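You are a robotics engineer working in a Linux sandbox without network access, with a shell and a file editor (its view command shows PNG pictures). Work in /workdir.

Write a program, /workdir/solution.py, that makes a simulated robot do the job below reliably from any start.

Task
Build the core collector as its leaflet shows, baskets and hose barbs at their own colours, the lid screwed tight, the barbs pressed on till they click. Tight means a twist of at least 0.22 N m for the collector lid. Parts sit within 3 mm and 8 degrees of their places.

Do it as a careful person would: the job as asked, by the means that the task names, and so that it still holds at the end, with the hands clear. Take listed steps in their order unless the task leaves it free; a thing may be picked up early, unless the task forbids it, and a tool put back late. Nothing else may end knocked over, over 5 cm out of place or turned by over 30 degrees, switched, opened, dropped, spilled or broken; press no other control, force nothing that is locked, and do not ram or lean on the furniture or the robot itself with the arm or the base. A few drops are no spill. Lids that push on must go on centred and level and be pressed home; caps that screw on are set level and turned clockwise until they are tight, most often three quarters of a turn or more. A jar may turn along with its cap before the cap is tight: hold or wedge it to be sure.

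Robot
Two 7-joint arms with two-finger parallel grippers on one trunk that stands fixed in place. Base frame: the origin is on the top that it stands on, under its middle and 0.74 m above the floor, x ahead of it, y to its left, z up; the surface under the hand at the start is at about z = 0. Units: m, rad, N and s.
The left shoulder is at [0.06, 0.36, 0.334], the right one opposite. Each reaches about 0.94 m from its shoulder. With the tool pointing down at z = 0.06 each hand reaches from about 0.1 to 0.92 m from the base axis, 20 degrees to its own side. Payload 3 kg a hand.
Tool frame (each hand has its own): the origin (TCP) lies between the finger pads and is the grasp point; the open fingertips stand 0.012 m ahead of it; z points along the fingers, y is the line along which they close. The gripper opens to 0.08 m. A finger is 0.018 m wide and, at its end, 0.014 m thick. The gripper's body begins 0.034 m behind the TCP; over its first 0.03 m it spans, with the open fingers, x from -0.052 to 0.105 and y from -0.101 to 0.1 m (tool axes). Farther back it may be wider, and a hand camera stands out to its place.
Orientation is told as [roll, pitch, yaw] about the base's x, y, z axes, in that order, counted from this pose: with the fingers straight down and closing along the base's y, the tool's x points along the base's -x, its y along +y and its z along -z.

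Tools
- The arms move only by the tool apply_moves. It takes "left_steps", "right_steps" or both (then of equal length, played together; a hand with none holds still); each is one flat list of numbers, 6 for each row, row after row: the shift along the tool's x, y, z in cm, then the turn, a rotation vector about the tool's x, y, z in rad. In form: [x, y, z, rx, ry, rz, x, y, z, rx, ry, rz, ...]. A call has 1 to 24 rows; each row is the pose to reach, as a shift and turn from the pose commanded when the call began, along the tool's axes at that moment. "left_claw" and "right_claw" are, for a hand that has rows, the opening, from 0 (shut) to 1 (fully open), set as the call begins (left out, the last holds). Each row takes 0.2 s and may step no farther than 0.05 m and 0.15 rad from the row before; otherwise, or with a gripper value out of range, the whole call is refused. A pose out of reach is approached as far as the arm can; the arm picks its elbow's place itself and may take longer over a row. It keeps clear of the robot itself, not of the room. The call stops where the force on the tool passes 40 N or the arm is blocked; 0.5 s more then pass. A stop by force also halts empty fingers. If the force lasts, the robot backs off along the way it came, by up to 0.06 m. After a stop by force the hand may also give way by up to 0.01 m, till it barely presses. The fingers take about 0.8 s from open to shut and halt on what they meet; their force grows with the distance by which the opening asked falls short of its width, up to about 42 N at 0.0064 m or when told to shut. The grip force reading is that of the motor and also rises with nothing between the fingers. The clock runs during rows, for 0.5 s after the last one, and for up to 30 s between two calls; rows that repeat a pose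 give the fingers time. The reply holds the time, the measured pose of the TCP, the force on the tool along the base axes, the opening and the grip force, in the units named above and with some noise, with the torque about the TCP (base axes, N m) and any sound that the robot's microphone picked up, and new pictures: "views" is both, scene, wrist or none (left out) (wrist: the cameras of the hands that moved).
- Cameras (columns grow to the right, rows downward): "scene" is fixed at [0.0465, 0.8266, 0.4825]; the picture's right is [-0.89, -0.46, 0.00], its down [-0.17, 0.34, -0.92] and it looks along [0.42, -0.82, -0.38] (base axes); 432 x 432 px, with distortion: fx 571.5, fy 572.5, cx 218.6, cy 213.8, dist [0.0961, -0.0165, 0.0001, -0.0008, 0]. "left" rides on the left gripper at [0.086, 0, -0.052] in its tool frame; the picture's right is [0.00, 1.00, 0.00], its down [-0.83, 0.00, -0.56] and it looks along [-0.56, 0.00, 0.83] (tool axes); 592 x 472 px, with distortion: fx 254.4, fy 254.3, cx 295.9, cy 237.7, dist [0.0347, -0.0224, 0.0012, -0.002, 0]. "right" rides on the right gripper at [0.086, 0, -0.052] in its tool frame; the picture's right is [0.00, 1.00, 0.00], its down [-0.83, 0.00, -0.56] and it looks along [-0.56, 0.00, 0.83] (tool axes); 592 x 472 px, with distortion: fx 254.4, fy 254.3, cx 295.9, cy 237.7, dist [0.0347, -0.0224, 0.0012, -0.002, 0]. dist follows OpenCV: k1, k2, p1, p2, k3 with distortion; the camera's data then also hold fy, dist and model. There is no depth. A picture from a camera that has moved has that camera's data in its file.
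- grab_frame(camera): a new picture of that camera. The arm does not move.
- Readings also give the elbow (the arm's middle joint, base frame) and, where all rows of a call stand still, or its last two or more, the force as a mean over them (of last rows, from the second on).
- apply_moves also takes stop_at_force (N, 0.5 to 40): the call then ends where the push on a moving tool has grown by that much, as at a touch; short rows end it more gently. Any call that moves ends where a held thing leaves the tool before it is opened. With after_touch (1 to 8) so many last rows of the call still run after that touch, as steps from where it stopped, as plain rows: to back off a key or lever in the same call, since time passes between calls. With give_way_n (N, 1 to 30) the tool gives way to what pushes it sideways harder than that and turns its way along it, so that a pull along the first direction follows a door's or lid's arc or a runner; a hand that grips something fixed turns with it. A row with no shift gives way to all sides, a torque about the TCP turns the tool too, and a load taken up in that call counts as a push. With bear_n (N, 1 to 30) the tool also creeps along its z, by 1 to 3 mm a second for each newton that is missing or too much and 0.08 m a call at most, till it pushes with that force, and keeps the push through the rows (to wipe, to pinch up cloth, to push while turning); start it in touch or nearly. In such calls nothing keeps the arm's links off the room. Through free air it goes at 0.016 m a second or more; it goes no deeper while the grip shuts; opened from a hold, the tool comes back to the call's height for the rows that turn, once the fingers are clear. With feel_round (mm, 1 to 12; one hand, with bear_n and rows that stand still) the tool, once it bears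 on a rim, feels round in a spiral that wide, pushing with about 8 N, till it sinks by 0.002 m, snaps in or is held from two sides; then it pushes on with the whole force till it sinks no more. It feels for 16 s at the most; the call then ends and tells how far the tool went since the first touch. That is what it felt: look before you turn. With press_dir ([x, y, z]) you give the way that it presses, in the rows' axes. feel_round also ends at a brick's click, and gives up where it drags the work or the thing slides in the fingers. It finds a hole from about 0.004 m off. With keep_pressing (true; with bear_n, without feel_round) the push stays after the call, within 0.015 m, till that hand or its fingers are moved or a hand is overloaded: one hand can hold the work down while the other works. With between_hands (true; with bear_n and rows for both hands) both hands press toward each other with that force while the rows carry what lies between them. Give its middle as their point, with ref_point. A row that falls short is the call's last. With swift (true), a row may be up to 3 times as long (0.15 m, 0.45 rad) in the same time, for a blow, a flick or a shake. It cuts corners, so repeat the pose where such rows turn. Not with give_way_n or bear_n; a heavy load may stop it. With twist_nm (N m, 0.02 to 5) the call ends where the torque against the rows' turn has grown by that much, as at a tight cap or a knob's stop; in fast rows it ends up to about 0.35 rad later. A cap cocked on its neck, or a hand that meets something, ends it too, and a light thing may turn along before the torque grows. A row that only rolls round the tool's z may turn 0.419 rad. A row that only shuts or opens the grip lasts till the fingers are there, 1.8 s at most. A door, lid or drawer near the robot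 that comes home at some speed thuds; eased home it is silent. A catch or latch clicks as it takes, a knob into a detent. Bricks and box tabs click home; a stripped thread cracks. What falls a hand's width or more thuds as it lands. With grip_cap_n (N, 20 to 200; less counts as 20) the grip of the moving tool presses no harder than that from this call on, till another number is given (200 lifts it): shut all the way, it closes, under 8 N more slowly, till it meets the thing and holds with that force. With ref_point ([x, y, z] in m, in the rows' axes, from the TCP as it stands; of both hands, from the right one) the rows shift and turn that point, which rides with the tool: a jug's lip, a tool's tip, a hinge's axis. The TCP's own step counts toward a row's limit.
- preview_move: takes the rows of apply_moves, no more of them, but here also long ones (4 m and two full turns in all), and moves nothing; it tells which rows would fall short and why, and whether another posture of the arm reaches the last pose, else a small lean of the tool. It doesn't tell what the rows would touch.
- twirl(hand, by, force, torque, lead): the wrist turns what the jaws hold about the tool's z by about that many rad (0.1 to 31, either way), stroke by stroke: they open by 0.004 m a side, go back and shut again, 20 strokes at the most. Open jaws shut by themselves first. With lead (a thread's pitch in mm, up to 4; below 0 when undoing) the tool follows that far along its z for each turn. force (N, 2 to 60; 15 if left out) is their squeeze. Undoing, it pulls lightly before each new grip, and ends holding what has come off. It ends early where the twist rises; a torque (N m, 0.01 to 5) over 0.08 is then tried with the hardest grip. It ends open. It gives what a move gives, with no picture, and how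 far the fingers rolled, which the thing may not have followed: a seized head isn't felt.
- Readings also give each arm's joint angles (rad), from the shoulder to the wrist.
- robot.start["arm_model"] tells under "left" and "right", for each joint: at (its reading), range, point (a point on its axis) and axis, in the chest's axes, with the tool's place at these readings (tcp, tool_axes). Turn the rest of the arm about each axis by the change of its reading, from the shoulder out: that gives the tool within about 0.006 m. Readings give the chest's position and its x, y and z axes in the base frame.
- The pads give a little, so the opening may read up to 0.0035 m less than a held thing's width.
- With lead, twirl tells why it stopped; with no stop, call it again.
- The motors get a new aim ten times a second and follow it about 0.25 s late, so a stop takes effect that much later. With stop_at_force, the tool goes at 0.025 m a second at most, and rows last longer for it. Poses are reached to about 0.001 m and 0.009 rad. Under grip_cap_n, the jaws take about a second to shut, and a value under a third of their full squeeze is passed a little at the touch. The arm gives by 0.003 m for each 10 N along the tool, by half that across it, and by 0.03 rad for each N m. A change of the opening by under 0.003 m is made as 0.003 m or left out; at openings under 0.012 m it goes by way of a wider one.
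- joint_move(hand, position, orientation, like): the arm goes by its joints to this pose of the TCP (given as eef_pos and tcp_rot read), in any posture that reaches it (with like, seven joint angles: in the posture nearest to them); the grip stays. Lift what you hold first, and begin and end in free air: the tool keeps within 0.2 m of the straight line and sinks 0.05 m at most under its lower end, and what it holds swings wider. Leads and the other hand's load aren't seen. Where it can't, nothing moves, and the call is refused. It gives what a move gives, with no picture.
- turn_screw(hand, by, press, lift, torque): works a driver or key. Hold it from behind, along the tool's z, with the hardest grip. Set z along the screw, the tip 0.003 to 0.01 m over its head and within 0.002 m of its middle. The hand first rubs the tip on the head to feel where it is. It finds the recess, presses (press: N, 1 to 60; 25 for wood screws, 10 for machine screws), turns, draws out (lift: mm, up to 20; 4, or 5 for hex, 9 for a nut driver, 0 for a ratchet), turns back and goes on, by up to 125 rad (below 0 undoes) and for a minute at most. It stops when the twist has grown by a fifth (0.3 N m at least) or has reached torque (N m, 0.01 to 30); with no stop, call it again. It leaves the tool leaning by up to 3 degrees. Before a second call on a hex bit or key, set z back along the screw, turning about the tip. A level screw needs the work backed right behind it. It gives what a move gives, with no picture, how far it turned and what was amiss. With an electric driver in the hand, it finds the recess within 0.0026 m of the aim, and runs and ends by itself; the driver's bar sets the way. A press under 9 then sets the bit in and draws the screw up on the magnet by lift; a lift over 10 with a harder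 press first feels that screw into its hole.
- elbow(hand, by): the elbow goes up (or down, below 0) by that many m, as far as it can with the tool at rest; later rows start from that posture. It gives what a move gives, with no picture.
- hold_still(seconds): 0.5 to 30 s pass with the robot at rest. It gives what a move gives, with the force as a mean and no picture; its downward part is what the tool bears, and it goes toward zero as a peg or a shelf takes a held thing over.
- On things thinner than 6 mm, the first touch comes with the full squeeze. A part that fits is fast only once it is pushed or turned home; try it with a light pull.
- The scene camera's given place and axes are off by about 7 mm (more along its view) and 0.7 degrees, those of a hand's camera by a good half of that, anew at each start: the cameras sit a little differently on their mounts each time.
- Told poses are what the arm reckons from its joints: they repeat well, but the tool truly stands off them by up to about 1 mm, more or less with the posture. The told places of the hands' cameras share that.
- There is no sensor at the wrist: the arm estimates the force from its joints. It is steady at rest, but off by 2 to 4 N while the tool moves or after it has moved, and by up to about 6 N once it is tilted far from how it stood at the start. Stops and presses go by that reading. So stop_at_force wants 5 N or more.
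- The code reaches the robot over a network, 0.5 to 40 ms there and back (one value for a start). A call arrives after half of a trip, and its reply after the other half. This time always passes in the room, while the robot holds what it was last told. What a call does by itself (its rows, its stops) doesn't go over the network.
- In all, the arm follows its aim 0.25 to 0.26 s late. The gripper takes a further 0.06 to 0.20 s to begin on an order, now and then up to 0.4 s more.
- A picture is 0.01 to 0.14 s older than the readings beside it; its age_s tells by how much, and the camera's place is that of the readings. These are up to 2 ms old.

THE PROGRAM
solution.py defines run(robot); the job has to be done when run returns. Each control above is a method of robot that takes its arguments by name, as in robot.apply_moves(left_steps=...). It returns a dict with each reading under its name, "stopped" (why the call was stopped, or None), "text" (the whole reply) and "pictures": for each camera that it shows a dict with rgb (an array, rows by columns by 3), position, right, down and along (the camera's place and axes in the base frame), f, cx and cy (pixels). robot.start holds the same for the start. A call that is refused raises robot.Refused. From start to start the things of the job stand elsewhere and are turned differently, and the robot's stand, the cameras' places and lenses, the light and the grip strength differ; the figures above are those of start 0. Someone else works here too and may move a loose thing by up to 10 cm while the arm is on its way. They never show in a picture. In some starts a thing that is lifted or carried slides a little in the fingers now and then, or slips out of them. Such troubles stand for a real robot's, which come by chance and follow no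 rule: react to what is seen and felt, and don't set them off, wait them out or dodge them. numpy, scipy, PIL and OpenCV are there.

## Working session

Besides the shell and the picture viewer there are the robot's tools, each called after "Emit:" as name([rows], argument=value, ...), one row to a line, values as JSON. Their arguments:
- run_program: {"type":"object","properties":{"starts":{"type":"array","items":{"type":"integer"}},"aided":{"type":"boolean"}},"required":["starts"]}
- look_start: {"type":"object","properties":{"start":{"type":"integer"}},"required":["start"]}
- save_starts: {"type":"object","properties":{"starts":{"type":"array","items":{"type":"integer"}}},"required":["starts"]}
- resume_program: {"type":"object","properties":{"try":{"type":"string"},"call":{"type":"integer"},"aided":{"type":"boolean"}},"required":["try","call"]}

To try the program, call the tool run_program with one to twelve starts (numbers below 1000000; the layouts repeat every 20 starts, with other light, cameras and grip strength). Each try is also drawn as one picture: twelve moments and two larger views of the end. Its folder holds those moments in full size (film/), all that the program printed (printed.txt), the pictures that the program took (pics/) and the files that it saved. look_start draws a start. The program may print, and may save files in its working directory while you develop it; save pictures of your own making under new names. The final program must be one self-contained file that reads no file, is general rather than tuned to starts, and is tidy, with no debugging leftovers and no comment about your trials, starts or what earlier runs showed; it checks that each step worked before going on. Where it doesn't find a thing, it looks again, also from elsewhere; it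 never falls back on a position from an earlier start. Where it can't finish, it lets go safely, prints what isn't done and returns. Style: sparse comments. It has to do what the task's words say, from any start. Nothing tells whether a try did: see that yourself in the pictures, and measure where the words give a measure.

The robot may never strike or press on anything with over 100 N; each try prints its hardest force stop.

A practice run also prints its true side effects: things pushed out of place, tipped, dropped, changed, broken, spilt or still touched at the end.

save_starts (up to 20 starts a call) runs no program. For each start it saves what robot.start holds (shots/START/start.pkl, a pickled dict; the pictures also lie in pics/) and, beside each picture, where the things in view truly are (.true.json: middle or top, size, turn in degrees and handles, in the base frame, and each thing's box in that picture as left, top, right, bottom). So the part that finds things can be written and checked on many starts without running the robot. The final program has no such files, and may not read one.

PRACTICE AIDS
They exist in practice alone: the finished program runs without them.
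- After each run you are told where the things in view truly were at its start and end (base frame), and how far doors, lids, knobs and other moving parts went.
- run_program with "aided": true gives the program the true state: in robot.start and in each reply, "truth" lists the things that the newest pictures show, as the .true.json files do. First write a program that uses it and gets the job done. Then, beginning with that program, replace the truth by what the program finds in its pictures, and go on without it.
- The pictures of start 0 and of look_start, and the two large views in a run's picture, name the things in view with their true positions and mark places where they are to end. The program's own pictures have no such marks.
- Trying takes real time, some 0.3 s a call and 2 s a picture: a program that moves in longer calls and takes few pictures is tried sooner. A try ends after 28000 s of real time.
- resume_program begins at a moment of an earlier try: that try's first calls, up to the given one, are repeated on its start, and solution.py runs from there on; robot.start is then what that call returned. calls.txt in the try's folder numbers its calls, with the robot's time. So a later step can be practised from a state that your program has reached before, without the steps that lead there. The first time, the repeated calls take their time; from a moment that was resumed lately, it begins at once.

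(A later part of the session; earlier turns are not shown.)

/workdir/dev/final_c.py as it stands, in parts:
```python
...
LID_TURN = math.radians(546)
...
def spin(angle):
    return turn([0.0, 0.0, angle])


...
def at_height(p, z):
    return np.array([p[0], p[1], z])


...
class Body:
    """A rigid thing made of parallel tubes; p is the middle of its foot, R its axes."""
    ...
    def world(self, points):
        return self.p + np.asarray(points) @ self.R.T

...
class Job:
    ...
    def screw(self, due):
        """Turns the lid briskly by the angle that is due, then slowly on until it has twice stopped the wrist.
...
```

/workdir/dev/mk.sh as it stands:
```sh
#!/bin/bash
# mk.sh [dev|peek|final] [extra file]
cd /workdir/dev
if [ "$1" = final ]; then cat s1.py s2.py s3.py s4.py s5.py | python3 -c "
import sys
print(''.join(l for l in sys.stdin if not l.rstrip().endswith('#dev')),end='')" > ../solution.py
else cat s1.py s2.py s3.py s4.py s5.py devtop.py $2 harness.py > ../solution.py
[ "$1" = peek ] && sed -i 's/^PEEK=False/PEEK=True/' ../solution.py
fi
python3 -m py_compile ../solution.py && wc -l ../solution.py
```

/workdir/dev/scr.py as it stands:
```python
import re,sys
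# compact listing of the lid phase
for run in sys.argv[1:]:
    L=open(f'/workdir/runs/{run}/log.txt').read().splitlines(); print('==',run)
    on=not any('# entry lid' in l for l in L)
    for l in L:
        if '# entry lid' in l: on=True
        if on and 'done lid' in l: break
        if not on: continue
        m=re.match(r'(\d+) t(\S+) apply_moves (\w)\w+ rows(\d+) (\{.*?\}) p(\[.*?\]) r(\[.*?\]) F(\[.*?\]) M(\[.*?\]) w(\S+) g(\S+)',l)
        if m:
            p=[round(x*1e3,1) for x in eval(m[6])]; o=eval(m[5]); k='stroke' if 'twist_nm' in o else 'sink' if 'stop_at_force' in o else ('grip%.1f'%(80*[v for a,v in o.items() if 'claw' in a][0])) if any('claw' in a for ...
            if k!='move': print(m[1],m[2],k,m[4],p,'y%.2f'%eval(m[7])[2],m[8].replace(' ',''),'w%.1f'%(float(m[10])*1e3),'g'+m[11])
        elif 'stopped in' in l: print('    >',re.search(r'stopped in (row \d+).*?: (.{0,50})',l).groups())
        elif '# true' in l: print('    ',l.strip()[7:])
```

```bash
cd /workdir/dev; for b in bak2 bak3 bak4; do echo "=== $b"; ls -la $b | head -4; grep -n "def screw" -A32 $b/s5.py | sed -n 1,36p; done; echo; grep -n "def screw" -A34 ../runs/025_start5/solution.py; python3 scr.py 025_start5 039_start325 | cut -c1-130 | head -70
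```

```text
=== bak2
total 92
drwxr-xr-x 2 agent agent  4096 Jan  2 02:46 .
drwxr-xr-x 7 agent agent  4096 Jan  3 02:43 ..
-rw-r--r-- 1 agent agent  8364 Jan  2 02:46 s1.py
283:    def screw(self, loosely):
284-        """Runs the lid down by that angle with the jaws just spanning its knob, then grips it and turns on
285-        until it has twice stopped the wrist."""
286-        arm, lid = self.arm, self.world["lid"]
287-        axis, low, turned, stops = arm.p, arm.easy_yaw(arm.p) - 1.6, 0.0, 0
288-        while stops < 2:
289-            if turned > LID_TURN + 4:
290-                raise Trouble("the lid does not get tight")
291-            yaw, firm = arm.yaw_at(arm.p, arm.R), turned > loosely - 0.1
292-            if yaw < low + 0.8:
293-                yaw += FACET * math.floor((low + 3.3 - yaw) / FACET)
294-            p = at_height(axis, max(axis[2] - LID_LEAD * turned, LID_TIGHT + KINDS["lid"].hold))
295-            arm.grip(KINDS["lid"].release)
296-            for _ in range(2):
297-                arm.move(p, tool_axes(yaw), swing=0.25)
298-            arm.grip(0.0 if firm else KNOB_SPAN, grip_cap_n=28)
299-            if abs(arm.width - KINDS["lid"].width) > 0.0035:
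300-                raise Trouble("the fingers did not close on the knob")
301-            stroke = 0.7 if firm else min(yaw - low, loosely - turned)
302-            free = arm.attempt(arm.p - LID_LEAD * stroke * UP, spin(-stroke) @ arm.R, swing=0.03 if firm else 0.13, twist_nm=0.3)
303-            stroke = yaw - arm.yaw_at(arm.p, arm.R)
304-            turned += stroke
305-            stops = 0 if free or not firm else 1 if stroke > 0.2 else stops + 1
306-            if not free and stroke < 0.2:
307-                loosely = 0.0
308-            self.world.bodies["lid"] = lid.at(at_height(lid.p, LID_TIGHT), spin(-turned) @ righted(lid.R))
309-            note("stroke", round(math.degrees(turned)), free, stops, arm.force, arm.width); peek(arm, "lid", "cup")  #dev
310-        arm.grip(KINDS["lid"].release, grip_cap_n=200)
311-        arm.move(arm.p + 0.035 * UP, step=0.006)
312-
313-    def tighten(self):
314-        """Takes hold of the lid where it sits and turns it as far as it goes."""
315-        world, lid = self.world, self.world["lid"]
=== bak3
total 96
drwxr-xr-x 2 agent agent  4096 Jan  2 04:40 .
drwxr-xr-x 7 agent agent  4096 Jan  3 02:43 ..
-rw-r--r-- 1 agent agent  8469 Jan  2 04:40 s1.py
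299:    def screw(self, loosely):
300-        """Runs the lid down by that angle with the jaws just spanning its knob, then grips it and turns on
301-        until it has twice stopped the wrist."""
302-        arm, lid = self.arm, self.world["lid"]
303-        axis, low, turned, stops = arm.p, arm.easy_yaw(arm.p) - 1.6, 0.0, 0
304-        while stops < 2:
305-            if turned > LID_TURN + 4:
306-                raise Trouble("the lid does not get tight")
307-            yaw, firm = arm.yaw_at(arm.p, arm.R), turned > loosely - 0.1
308-            if yaw < low + 0.8:
309-                yaw += FACET * math.floor((low + 3.3 - yaw) / FACET)
310-            p = at_height(axis, max(axis[2] - LID_LEAD * turned, LID_TIGHT + KINDS["lid"].hold))
311-            arm.grip(KINDS["lid"].release)
312-            for _ in range(2):
313-                arm.move(p, tool_axes(yaw), swing=0.25)
314-            arm.grip(0.0 if firm else KNOB_SPAN, grip_cap_n=28)
315-            if abs(arm.width - KINDS["lid"].width) > 0.0035:
316-                raise Trouble("the fingers did not close on the knob")
317-            stroke = 0.7 if firm else min(yaw - low, loosely - turned)
318-            free = arm.attempt(arm.p - LID_LEAD * stroke * UP, spin(-stroke) @ arm.R, swing=0.03 if firm else 0.13, twist_nm=0.3)
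319-            stroke = yaw - arm.yaw_at(arm.p, arm.R)
320-            turned += stroke
321-            stops = 0 if free or not firm else 1 if stroke > 0.2 else stops + 1
322-            if not free and stroke < 0.2:
323-                loosely = 0.0
324-            self.world.bodies["lid"] = lid.at(at_height(lid.p, LID_TIGHT), spin(-turned) @ righted(lid.R))
325-            note("stroke", round(math.degrees(turned)), free, stops, arm.force, arm.width); peek(arm, "lid", "cup")  #dev
326-        arm.grip(KINDS["lid"].release, grip_cap_n=200)
327-        arm.move(arm.p + 0.035 * UP, step=0.006)
328-
329-    def tighten(self):
330-        """Takes hold of the lid where it sits and turns it as far as it goes."""
331-        world, lid = self.world, self.world["lid"]
=== bak4
total 96
drwxr-xr-x 2 agent agent  4096 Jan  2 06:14 .
drwxr-xr-x 7 agent agent  4096 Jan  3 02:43 ..
-rw-r--r-- 1 agent agent  8503 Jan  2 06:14 s1.py
302:    def screw(self, loosely):
303-        """Runs the lid down by that angle with the jaws just spanning its knob, then grips it and turns on
304-        until it has twice stopped the wrist."""
305-        arm, lid = self.arm, self.world["lid"]
306-        axis, low, turned, stops = arm.p, arm.easy_yaw(arm.p) - 1.6, 0.0, 0
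307-        while stops < 2:
308-            if turned > LID_TURN + 4:
309-                raise Trouble("the lid does not get tight")
310-            yaw, firm = arm.yaw_at(arm.p, arm.R), turned > loosely - 0.1
311-            if yaw < low + 0.8:
312-                yaw += FACET * math.floor((low + 3.3 - yaw) / FACET)
313-            p = at_height(axis, max(axis[2] - LID_LEAD * turned, LID_TIGHT + KINDS["lid"].hold))
314-            arm.grip(KINDS["lid"].release)
315-            for _ in range(2):
316-                arm.move(p, tool_axes(yaw), swing=0.25)
317-            arm.grip(0.0 if firm else KNOB_SPAN, grip_cap_n=28)
318-            if abs(arm.width - KINDS["lid"].width) > 0.0035:
319-                raise Trouble("the fingers did not close on the knob")
320-            stroke = 0.7 if firm else min(yaw - low, loosely - turned)
321-            free = arm.attempt(arm.p - LID_LEAD * stroke * UP, spin(-stroke) @ arm.R,
322-                               swing=0.03 if firm else 0.13, twist_nm=LID_TWIST)
323-            stroke = yaw - arm.yaw_at(arm.p, arm.R)
324-            turned += stroke
325-            stops = 0 if free or not firm else 1 if stroke > 0.2 else stops + 1
326-            if not free and stroke < 0.2:
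327-                loosely = 0.0
328-            self.world.bodies["lid"] = lid.at(at_height(lid.p, LID_TIGHT), spin(-turned) @ righted(lid.R))
329-            note("stroke", round(math.degrees(turned)), free, stops, arm.force, arm.width); peek(arm, "lid", "cup")  #dev
330-        arm.grip(KINDS["lid"].release, grip_cap_n=200)
331-        arm.move(arm.p + 0.035 * UP, step=0.006)
332-
333-    def tighten(self):
334-        """Takes hold of the lid where it sits and turns it as far as it goes."""

1305:    def screw(self, loosely):
1306-        """Runs the lid down by that angle with the jaws just spanning its knob, then grips it and turns on
1307-        until it has twice stopped the wrist."""
1308-        arm, lid = self.arm, self.world["lid"]
1309-        axis, low, turned, stops = arm.p, arm.easy_yaw(arm.p) - 1.6, 0.0, 0
1310-        while stops < 2:
1311-            if turned > LID_TURN + 4:
1312-                raise Trouble("the lid does not get tight")
1313-            yaw, firm = arm.yaw_at(arm.p, arm.R), turned > loosely - 0.1
1314-            if yaw < low + 0.8:
1315-                yaw += FACET * math.floor((low + 3.3 - yaw) / FACET)
1316-            p = at_height(axis, max(axis[2] - LID_LEAD * turned, LID_TIGHT + KINDS["lid"].hold))
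1317-            arm.grip(KINDS["lid"].release)
1318-            for _ in range(2):
1319-                arm.move(p, tool_axes(yaw), swing=0.25)
1320-            arm.grip(0.0 if firm else KNOB_SPAN, grip_cap_n=28)
1321-            stroke = 0.7 if firm else min(yaw - low, loosely - turned)
1322-            free = arm.attempt(arm.p - LID_LEAD * stroke * UP, spin(-stroke) @ arm.R, swing=0.03 if firm else 0.13, twist_nm=0.3)
1323-            stroke = yaw - arm.yaw_at(arm.p, arm.R)
1324-            turned += stroke
1325-            stops = 0 if free or not firm else 1 if stroke > 0.2 else stops + 1
1326-            if not free and stroke < 0.2:
1327-                loosely = 0.0
1328-            self.world.bodies["lid"] = lid.at(at_height(lid.p, LID_TIGHT), spin(-turned) @ righted(lid.R))
1329-            note("stroke", round(math.degrees(turned)), free, stops, arm.force, arm.width); peek(arm, "lid", "cup")  #dev
1330-        arm.grip(KINDS["lid"].release, grip_cap_n=200)
1331-        arm.move(arm.p + 0.035 * UP, step=0.006)
1332-
1333-    def tighten(self):
1334-        """Takes hold of the lid where it sits and turns it as far as it goes."""
1335-        world, lid = self.world, self.world["lid"]
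1336-        plan = self.planner.plan(lid, top_grasps(lid), [(lid.at(lid.p, spin(-0.3) @ lid.R), 0.0)])
1337-        if not plan.goal:
1338-            raise Trouble("there is no room to grasp the lid")
1339-        self.use(plan.arm)
== 025_start5
537 804.9 sink 4 [269.2, 50.9, 101.0] y-1.08 [-2.9,0.2,-7.8] w31.1 g42.1
    > ('row 4', 'the force on the tool changed by as much as was as')
538 805.5 sink 2 [268.9, 51.3, 101.6] y-1.08 [-2.2,2.0,-0.6] w31.1 g41.8
    > ('row 1', 'the force on the tool changed by as much as was as')
540 806.7 grip44.0 2 [269.3, 50.4, 101.6] y-1.08 [0.1,1.0,0.5] w44.1 g0.0
543 809.4 grip32.5 2 [269.0, 51.5, 101.5] y-1.08 [1.2,-0.4,1.0] w32.0 g0.6
544 817.1 stroke 18 [268.5, 51.7, 100.7] y2.92 [0.6,-0.8,1.1] w32.6 g2.3
     lid [0.268,0.052,0.077] -29.0 0
     cup [0.268,0.052,0.038] -89.0 0
546 818.2 grip44.0 2 [268.5, 51.8, 100.6] y2.92 [0.6,-0.4,1.4] w43.6 g0.2
549 823.3 grip32.5 2 [269.1, 51.5, 100.8] y-0.22 [-1.5,1.1,1.3] w32.9 g1.6
550 828.6 stroke 24 [267.8, 51.8, 98.9] y3.04 [-1.9,1.5,-3.3] w32.2 g39.3
551 829.3 stroke 1 [269.5, 51.3, 98.8] y2.92 [-3.3,-3.0,-1.3] w32.0 g39.2
     lid [0.27,0.051,0.075] 152.0 0
     cup [0.27,0.051,0.038] -88.0 0
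553 831.7 grip44.0 2 [269.2, 51.2, 98.4] y2.92 [0.7,0.7,0.5] w43.9 g0.1
556 836.8 grip32.5 2 [268.9, 51.2, 98.9] y-0.22 [-0.9,0.1,2.7] w32.2 g1.6
557 842.1 stroke 24 [268.8, 51.4, 97.2] y3.04 [1.2,-0.4,1.7] w32.6 g2.7
558 842.8 stroke 1 [268.8, 51.4, 97.1] y2.93 [0.0,-0.6,2.0] w32.6 g2.0
     lid [0.269,0.051,0.074] -29.0 0
     cup [0.269,0.051,0.038] -87.0 0
560 843.9 grip44.0 2 [268.8, 51.4, 97.1] y2.93 [-0.3,-1.0,2.2] w44.5 g0.1
563 849.0 grip32.5 2 [269.0, 51.7, 97.0] y-0.22 [-1.5,-3.1,1.2] w32.9 g1.5
564 850.5 stroke 5 [269.4, 51.3, 96.8] y-0.80 [0.3,-2.3,1.5] w32.4 g41.3
     lid [0.269,0.051,0.073] -59.0 0
     cup [0.269,0.051,0.038] -87.0 0
566 852.0 grip44.0 2 [269.3, 51.3, 96.7] y-0.80 [1.0,-1.1,1.2] w44.5 g0.1
569 855.0 grip0.0 2 [268.5, 51.8, 97.2] y-0.79 [1.6,-1.7,1.0] w32.6 g24.5
570 860.2 stroke 24 [268.9, 52.1, 96.8] y-1.49 [5.3,-0.7,1.1] w32.2 g24.2
     lid [0.269,0.051,0.073] -101.0 0
     cup [0.269,0.051,0.038] -88.0 0
572 861.8 grip44.0 2 [268.9, 52.1, 96.8] y-1.49 [0.2,-0.5,1.3] w44.3 g0.0
575 864.7 grip0.0 2 [269.0, 51.0, 96.4] y-1.49 [3.7,1.1,3.2] w32.2 g24.5
576 867.0 stroke 24 [268.9, 51.0, 96.3] y-1.71 [-0.7,0.9,3.1] w32.2 g24.7
    > ('row 9', 'the torque grew by the amount asked; the commanded')
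     lid [0.269,0.051,0.073] -114.0 0
     cup [0.269,0.051,0.038] -88.0 0
578 868.1 grip44.0 2 [268.9, 51.0, 96.2] y-1.70 [-1.4,0.3,1.3] w44.3 g0.2
581 870.9 grip0.0 2 [269.2, 51.5, 97.1] y-1.71 [-0.4,2.0,2.4] w32.2 g24.3
582 871.7 stroke 24 [269.2, 51.4, 97.1] y-1.72 [0.0,0.6,0.6] w32.2 g24.5
    > ('row 2', 'the torque grew by the amount asked; the commanded')
     lid [0.269,0.051,0.073] -115.0 0
     cup [0.269,0.051,0.038] -88.0 0
584 872.8 grip44.0 2 [269.2, 51.4, 97.1] y-1.71 [-0.3,1.0,0.5] w44.3 g0.0
== 039_start325
351 486.3 sink 4 [269.9, 49.8, 101.4] y2.07 [2.4,-2.0,0.0] w31.1 g18.5
    > ('row 4', 'the force on the tool changed by as much as was as')
352 487.0 sink 1 [269.9, 49.9, 101.4] y2.07 [2.4,-1.9,-0.1] w31.1 g19.0
354 488.1 grip44.0 2 [270.5, 50.8, 101.0] y2.07 [1.3,-0.9,-0.8] w44.2 g0.0
357 491.1 grip0.0 2 [269.9, 49.9, 102.1] y2.07 [1.2,-0.2,-2.2] w31.1 g18.5
358 494.5 stroke 14 [269.5, 50.3, 100.9] y0.28 [2.0,0.1,0.4] w31.1 g18.6
     lid [0.27,0.05,0.077] -6.0 0
     cup [0.27,0.05,0.038] -90.0 0
360 495.6 grip44.0 2 [269.5, 50.3, 100.9] y0.28 [2.6,0.2,0.5] w44.2 g0.1
363 501.0 grip0.0 2 [269.4, 49.9, 101.2] y-2.86 [0.5,-1.8,1.3] w31.1 g18.8
364 510.3 stroke 24 [270.3, 50.5, 100.0] y0.41 [3.9,0.2,-1.2] w31.1 g18.5
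365 511.0 stroke 1 [270.3, 50.4, 99.9] y0.28 [8.3,1.2,0.7] w31.1 g18.2
     lid [0.27,0.05,0.075] 173.0 0
     cup [0.27,0.05,0.038] -90.0 0
367 512.6 grip44.0 2 [270.3, 50.4, 99.9] y0.28 [2.1,0.6,-0.4] w44.2 g0.1
370 517.9 grip0.0 2 [270.2, 50.5, 98.7] y-2.86 [2.3,1.2,-0.8] w31.1 g18.4
371 523.2 stroke 24 [269.4, 50.1, 97.2] y0.40 [-1.1,2.1,0.0] w31.1 g18.5
372 523.9 stroke 1 [269.4, 50.2, 97.1] y0.28 [-6.2,-0.5,1.4] w31.1 g17.9
     lid [0.27,0.05,0.074] -6.0 0
     cup [0.27,0.05,0.038] -90.0 0
374 525.5 grip44.0 2 [269.4, 50.2, 97.0] y0.28 [0.1,0.3,0.2] w44.2 g0.0
377 531.0 grip0.0 2 [270.0, 50.4, 97.0] y-2.87 [0.8,1.2,-0.5] w31.4 g18.4
378 533.4 stroke 9 [270.0, 50.1, 96.6] y2.35 [0.1,-0.9,-0.7] w31.1 g18.4
     lid [0.27,0.05,0.073] -67.0 0
```

```bash
cd /workdir/dev; cat > x7.py <<'EOF'

def run(robot):
    job = Job(robot); arm = job.arm = min(job.arms, key=lambda a: a.p[2])
    job.world.bodies['lid'] = Body('lid', at_height(arm.p, 0.051), spin(math.pi))
    def st(t):
        robot.grab_frame(camera=arm.side); T = robot.T
        print(t, arm.p, arm.force, 'lid', T['collector lid']['centre'], T['collector lid']['yaw'], T['collector lid']['tilt'], 'cup', T['collector cup']['centre'], T['collector cup']['yaw'])
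    st('before')
    job.screw(LID_TURN - 0.4)
    st('after')
    print([l.split('stroke ')[1].split(' 0.03')[0] for l in robot.lines if '# stroke' in l])
EOF
./mk.sh peek x7.py
```

```text
1631 ../solution.py
```

Emit:
resume_program(try="049_start26220", call=332, aided=true)

```text
start 26220: the program ran to its end; ended at 559 s after 42 calls; force stops 0; side effects: none; picture: runs/050_start26220/film.png
truly, at the start (base frame, m): sieve disc middle [0.255, 0.175, 0.019], turned 149.0 degrees; basket carousel middle [0.42, 0.304, 0.018], turned -71.0 degrees; red core basket middle [0.39, -0.02, 0.031], turned -90.0 degrees; orange core basket middle [0.43, 0.125, 0.031], turned -114.0 degrees; yellow core basket middle [0.347, -0.115, 0.031], turned -74.0 degrees; green core basket middle [0.39, 0.06, 0.031], turned -90.0 degrees; blue core basket middle [0.39, -0.06, 0.031], turned -90.0 degrees; purple core basket middle [0.39, 0.02, 0.031], turned -90.0 degrees; seal ring middle [0.265, -0.205, 0.012], turned -90.0 degrees; collector lid middle [0.434, -0.242, 0.035], turned -94.0 degrees; vacuum hose barb middle [0.455, 0.057, 0.017], turned 159.0 degrees; probe hose barb middle [0.466, -0.05, 0.017], turned -19.0 degrees; yellow sorting bin middle [0.6, 0.395, 0.028], turned -90.0 degrees; core collector leaflet middle [0.62, 0.0, 0.133], turned -90.0 degrees; grey sorting bin middle [0.6, -0.395, 0.028], turned -90.0 degrees; blue sorting bin middle [0.6, 0.55, 0.028], turned -90.0 degrees
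truly, at the end (base frame, m): sieve disc middle [0.27, 0.001, 0.031], turned 149.0 degrees; basket carousel middle [0.27, 0.0, 0.054], turned -91.0 degrees; red core basket middle [0.27, -0.036, 0.047], turned -90.0 degrees; orange core basket middle [0.301, -0.018, 0.047], turned -116.0 degrees; yellow core basket middle [0.302, 0.018, 0.047], turned -74.0 degrees; blue core basket middle [0.239, 0.018, 0.047], turned -90.0 degrees; purple core basket middle [0.239, -0.017, 0.047], turned -135.0 degrees; seal ring middle [0.27, 0.0, 0.042], turned -90.0 degrees; collector lid middle [0.27, 0.0, 0.073], turned -105.0 degrees; vacuum hose barb middle [0.454, 0.055, 0.016], turned -113.0 degrees; probe hose barb middle [0.465, -0.052, 0.016], turned -108.0 degrees; collector cup middle [0.27, 0.0, 0.038], turned -90.0 degrees; core collector board middle [0.345, 0.0, 0.009], turned -90.0 degrees; core collector leaflet middle [0.62, 0.0, 0.133], turned -90.0 degrees; blue sorting bin middle [0.6, 0.55, 0.028], turned -90.0 degrees
before [0.2703 0.0005 0.1021] [ 1.1 -1.9 -1.8] lid [0.27, 0.0, 0.078] 96.0 0 cup [0.27, 0.0, 0.038] -90.0
after [0.2704 0.0007 0.1328] [-0.9  1.   0.7] lid [0.27, 0.0, 0.073] -105.0 0 cup [0.27, 0.0, 0.038] -90.0
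['106 True 0 [0.2,1.3,1.1]', '286 True 0 [-4.3,-0.8,4.5]', '466 True 0 [-3.7,2.0,-0.4]', '523 True 0 [-1.5,1.6,-0.5]', '560 False 1 [-0.5,0.7,-0.1]', '561 False 2 [-1.9,1.1,0.9]']
```

```bash
cd /workdir/dev; ls; cat mk.sh; cat x7.py; python3 scr.py 050_start26220
```

```text
ba.py
bak
bak2
bak3
bak4
bak5
base0.py
c1.py
c6105.pkl
cal0.npy
cal_003_start0_right.npy
cal_004_start1_left.npy
cal_004_start1_right.npy
cal_004_start6_left.npy
cal_004_start6_right.npy
cupfit.npy
cupm.py
d1.py
d2.py
devtop.py
e1.py
e10.py
e11.py
e12.py
e13.py
e14.py
e15.py
e16.py
e2.py
e3.py
e4.py
e5.py
e6.py
e7.py
e8.py
e9.py
ed.py
final_a.py
final_b.py
final_c.py
harness.py
kin.py
lay.py
lay2.py
lg.py
m1.py
m2.py
m3.py
m4.py
m5.py
mk.sh
mont.py
motion.py
o0.pkl
o0.txt
o1.pkl
o1.txt
o42.pkl
off.py
rep.sh
rp.py
s1.py
s2.py
s3.py
s4.py
s5.py
scr.py
seg.py
sh.py
t1.py
t10.py
t11.py
t12.py
t13.py
t14.py
t15.py
t16.py
t17.py
t18.py
t19.py
t2.py
t3.py
t30.py
t31.py
t32.py
t4.py
t40.py
t41.py
t42.py
t43.py
t44.py
t45.py
t5.py
t50.py
t6.py
t7.py
t8.py
t9.py
tl.py
vw.py
x1.py
x2.py
x3.py
x4.py
x5.py
x6.py
x7.py
#!/bin/bash
# mk.sh [dev|peek|final] [extra file]
cd /workdir/dev
if [ "$1" = final ]; then cat s1.py s2.py s3.py s4.py s5.py | python3 -c "
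import sys
print(''.join(l for l in sys.stdin if not l.rstrip().endswith('#dev')),end='')" > ../solution.py
else cat s1.py s2.py s3.py s4.py s5.py devtop.py $2 harness.py > ../solution.py
[ "$1" = peek ] && sed -i 's/^PEEK=False/PEEK=True/' ../solution.py
fi
python3 -m py_compile ../solution.py && wc -l ../solution.py

def run(robot):
    job = Job(robot); arm = job.arm = min(job.arms, key=lambda a: a.p[2])
    job.world.bodies['lid'] = Body('lid', at_height(arm.p, 0.051), spin(math.pi))
    def st(t):
        robot.grab_frame(camera=arm.side); T = robot.T
        print(t, arm.p, arm.force, 'lid', T['collector lid']['centre'], T['collector lid']['yaw'], T['collector lid']['tilt'], 'cup', T['collector cup']['centre'], T['collector cup']['yaw'])
    st('before')
    job.screw(LID_TURN - 0.4)
    st('after')
    print([l.split('stroke ')[1].split(' 0.03')[0] for l in robot.lines if '# stroke' in l])
== 050_start26220
2 489.2 grip44.0 2 [269.5, 1.0, 102.1] y2.07 [-1.8,0.7,0.2] w44.2 g0.1
5 492.4 grip0.0 2 [270.3, 0.4, 101.7] y2.07 [-1.9,1.1,-0.1] w31.2 g18.4
6 497.5 stroke 15 [270.5, 0.3, 101.1] y0.23 [0.2,1.3,1.1] w31.2 g18.1
     lid [0.27,0.0,0.077] -9.0 0
     cup [0.27,0.0,0.038] -90.0 0
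8 498.7 grip44.0 2 [270.5, 0.4, 101.1] y0.23 [0.2,1.3,1.1] w44.2 g0.1
11 504.3 grip0.0 2 [271.0, 0.4, 101.2] y-2.92 [-0.1,0.5,1.1] w31.2 g17.8
12 513.2 stroke 24 [270.3, 0.3, 99.8] y0.34 [0.0,1.1,0.5] w31.4 g17.7
13 514.0 stroke 1 [270.3, 0.3, 99.7] y0.23 [-4.3,-0.8,4.5] w31.2 g17.4
     lid [0.27,0.0,0.075] 171.0 0
     cup [0.27,0.0,0.038] -90.0 0
15 515.6 grip44.0 2 [270.3, 0.3, 99.7] y0.23 [-0.5,1.9,0.6] w44.2 g0.0
18 521.2 grip0.0 2 [271.0, 0.4, 99.4] y-2.92 [-0.9,2.2,0.3] w31.4 g17.7
19 528.5 stroke 24 [270.5, 0.2, 97.7] y0.35 [-2.8,1.6,1.0] w31.4 g17.4
20 529.3 stroke 1 [270.5, 0.2, 97.7] y0.23 [-3.7,2.0,-0.4] w31.4 g18.1
     lid [0.27,0.0,0.074] -9.0 0
     cup [0.27,0.0,0.038] -90.0 0
22 530.4 grip44.0 2 [271.5, -0.2, 97.8] y0.23 [-0.9,1.4,-1.1] w44.2 g0.0
25 536.0 grip0.0 2 [270.6, 0.2, 97.6] y-2.92 [-1.0,-0.1,-0.2] w31.2 g18.0
26 538.2 stroke 8 [270.6, 0.3, 97.2] y2.36 [-1.5,1.6,-0.5] w31.4 g17.3
     lid [0.27,0.0,0.073] -67.0 0
     cup [0.27,0.0,0.038] -90.0 0
28 539.8 grip44.0 2 [270.6, 0.3, 97.1] y2.36 [-1.1,0.3,-0.8] w44.2 g0.1
31 542.6 grip0.0 2 [270.6, 0.3, 98.1] y2.36 [-1.6,0.1,-0.8] w31.2 g23.0
32 550.1 stroke 24 [270.7, 0.4, 97.8] y1.72 [-0.5,0.7,-0.1] w31.2 g23.5
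    > ('row 23', 'the torque grew by the amount asked; the commanded')
     lid [0.27,0.0,0.073] -104.0 0
     cup [0.27,0.0,0.038] -90.0 0
34 551.3 grip44.0 2 [270.7, 0.4, 97.7] y1.73 [0.2,0.6,-0.3] w44.2 g0.2
37 554.8 grip0.0 2 [270.6, 0.3, 97.6] y1.72 [-0.8,0.6,0.4] w31.2 g21.4
38 555.7 stroke 24 [270.6, 0.3, 97.6] y1.71 [-1.9,1.1,0.9] w31.2 g21.8
    > ('row 2', 'the torque grew by the amount asked; the commanded')
     lid [0.27,0.0,0.073] -105.0 0
     cup [0.27,0.0,0.038] -90.0 0
40 556.9 grip44.0 2 [270.6, 0.2, 97.5] y1.72 [-1.2,1.0,1.3] w44.2 g0.0
```

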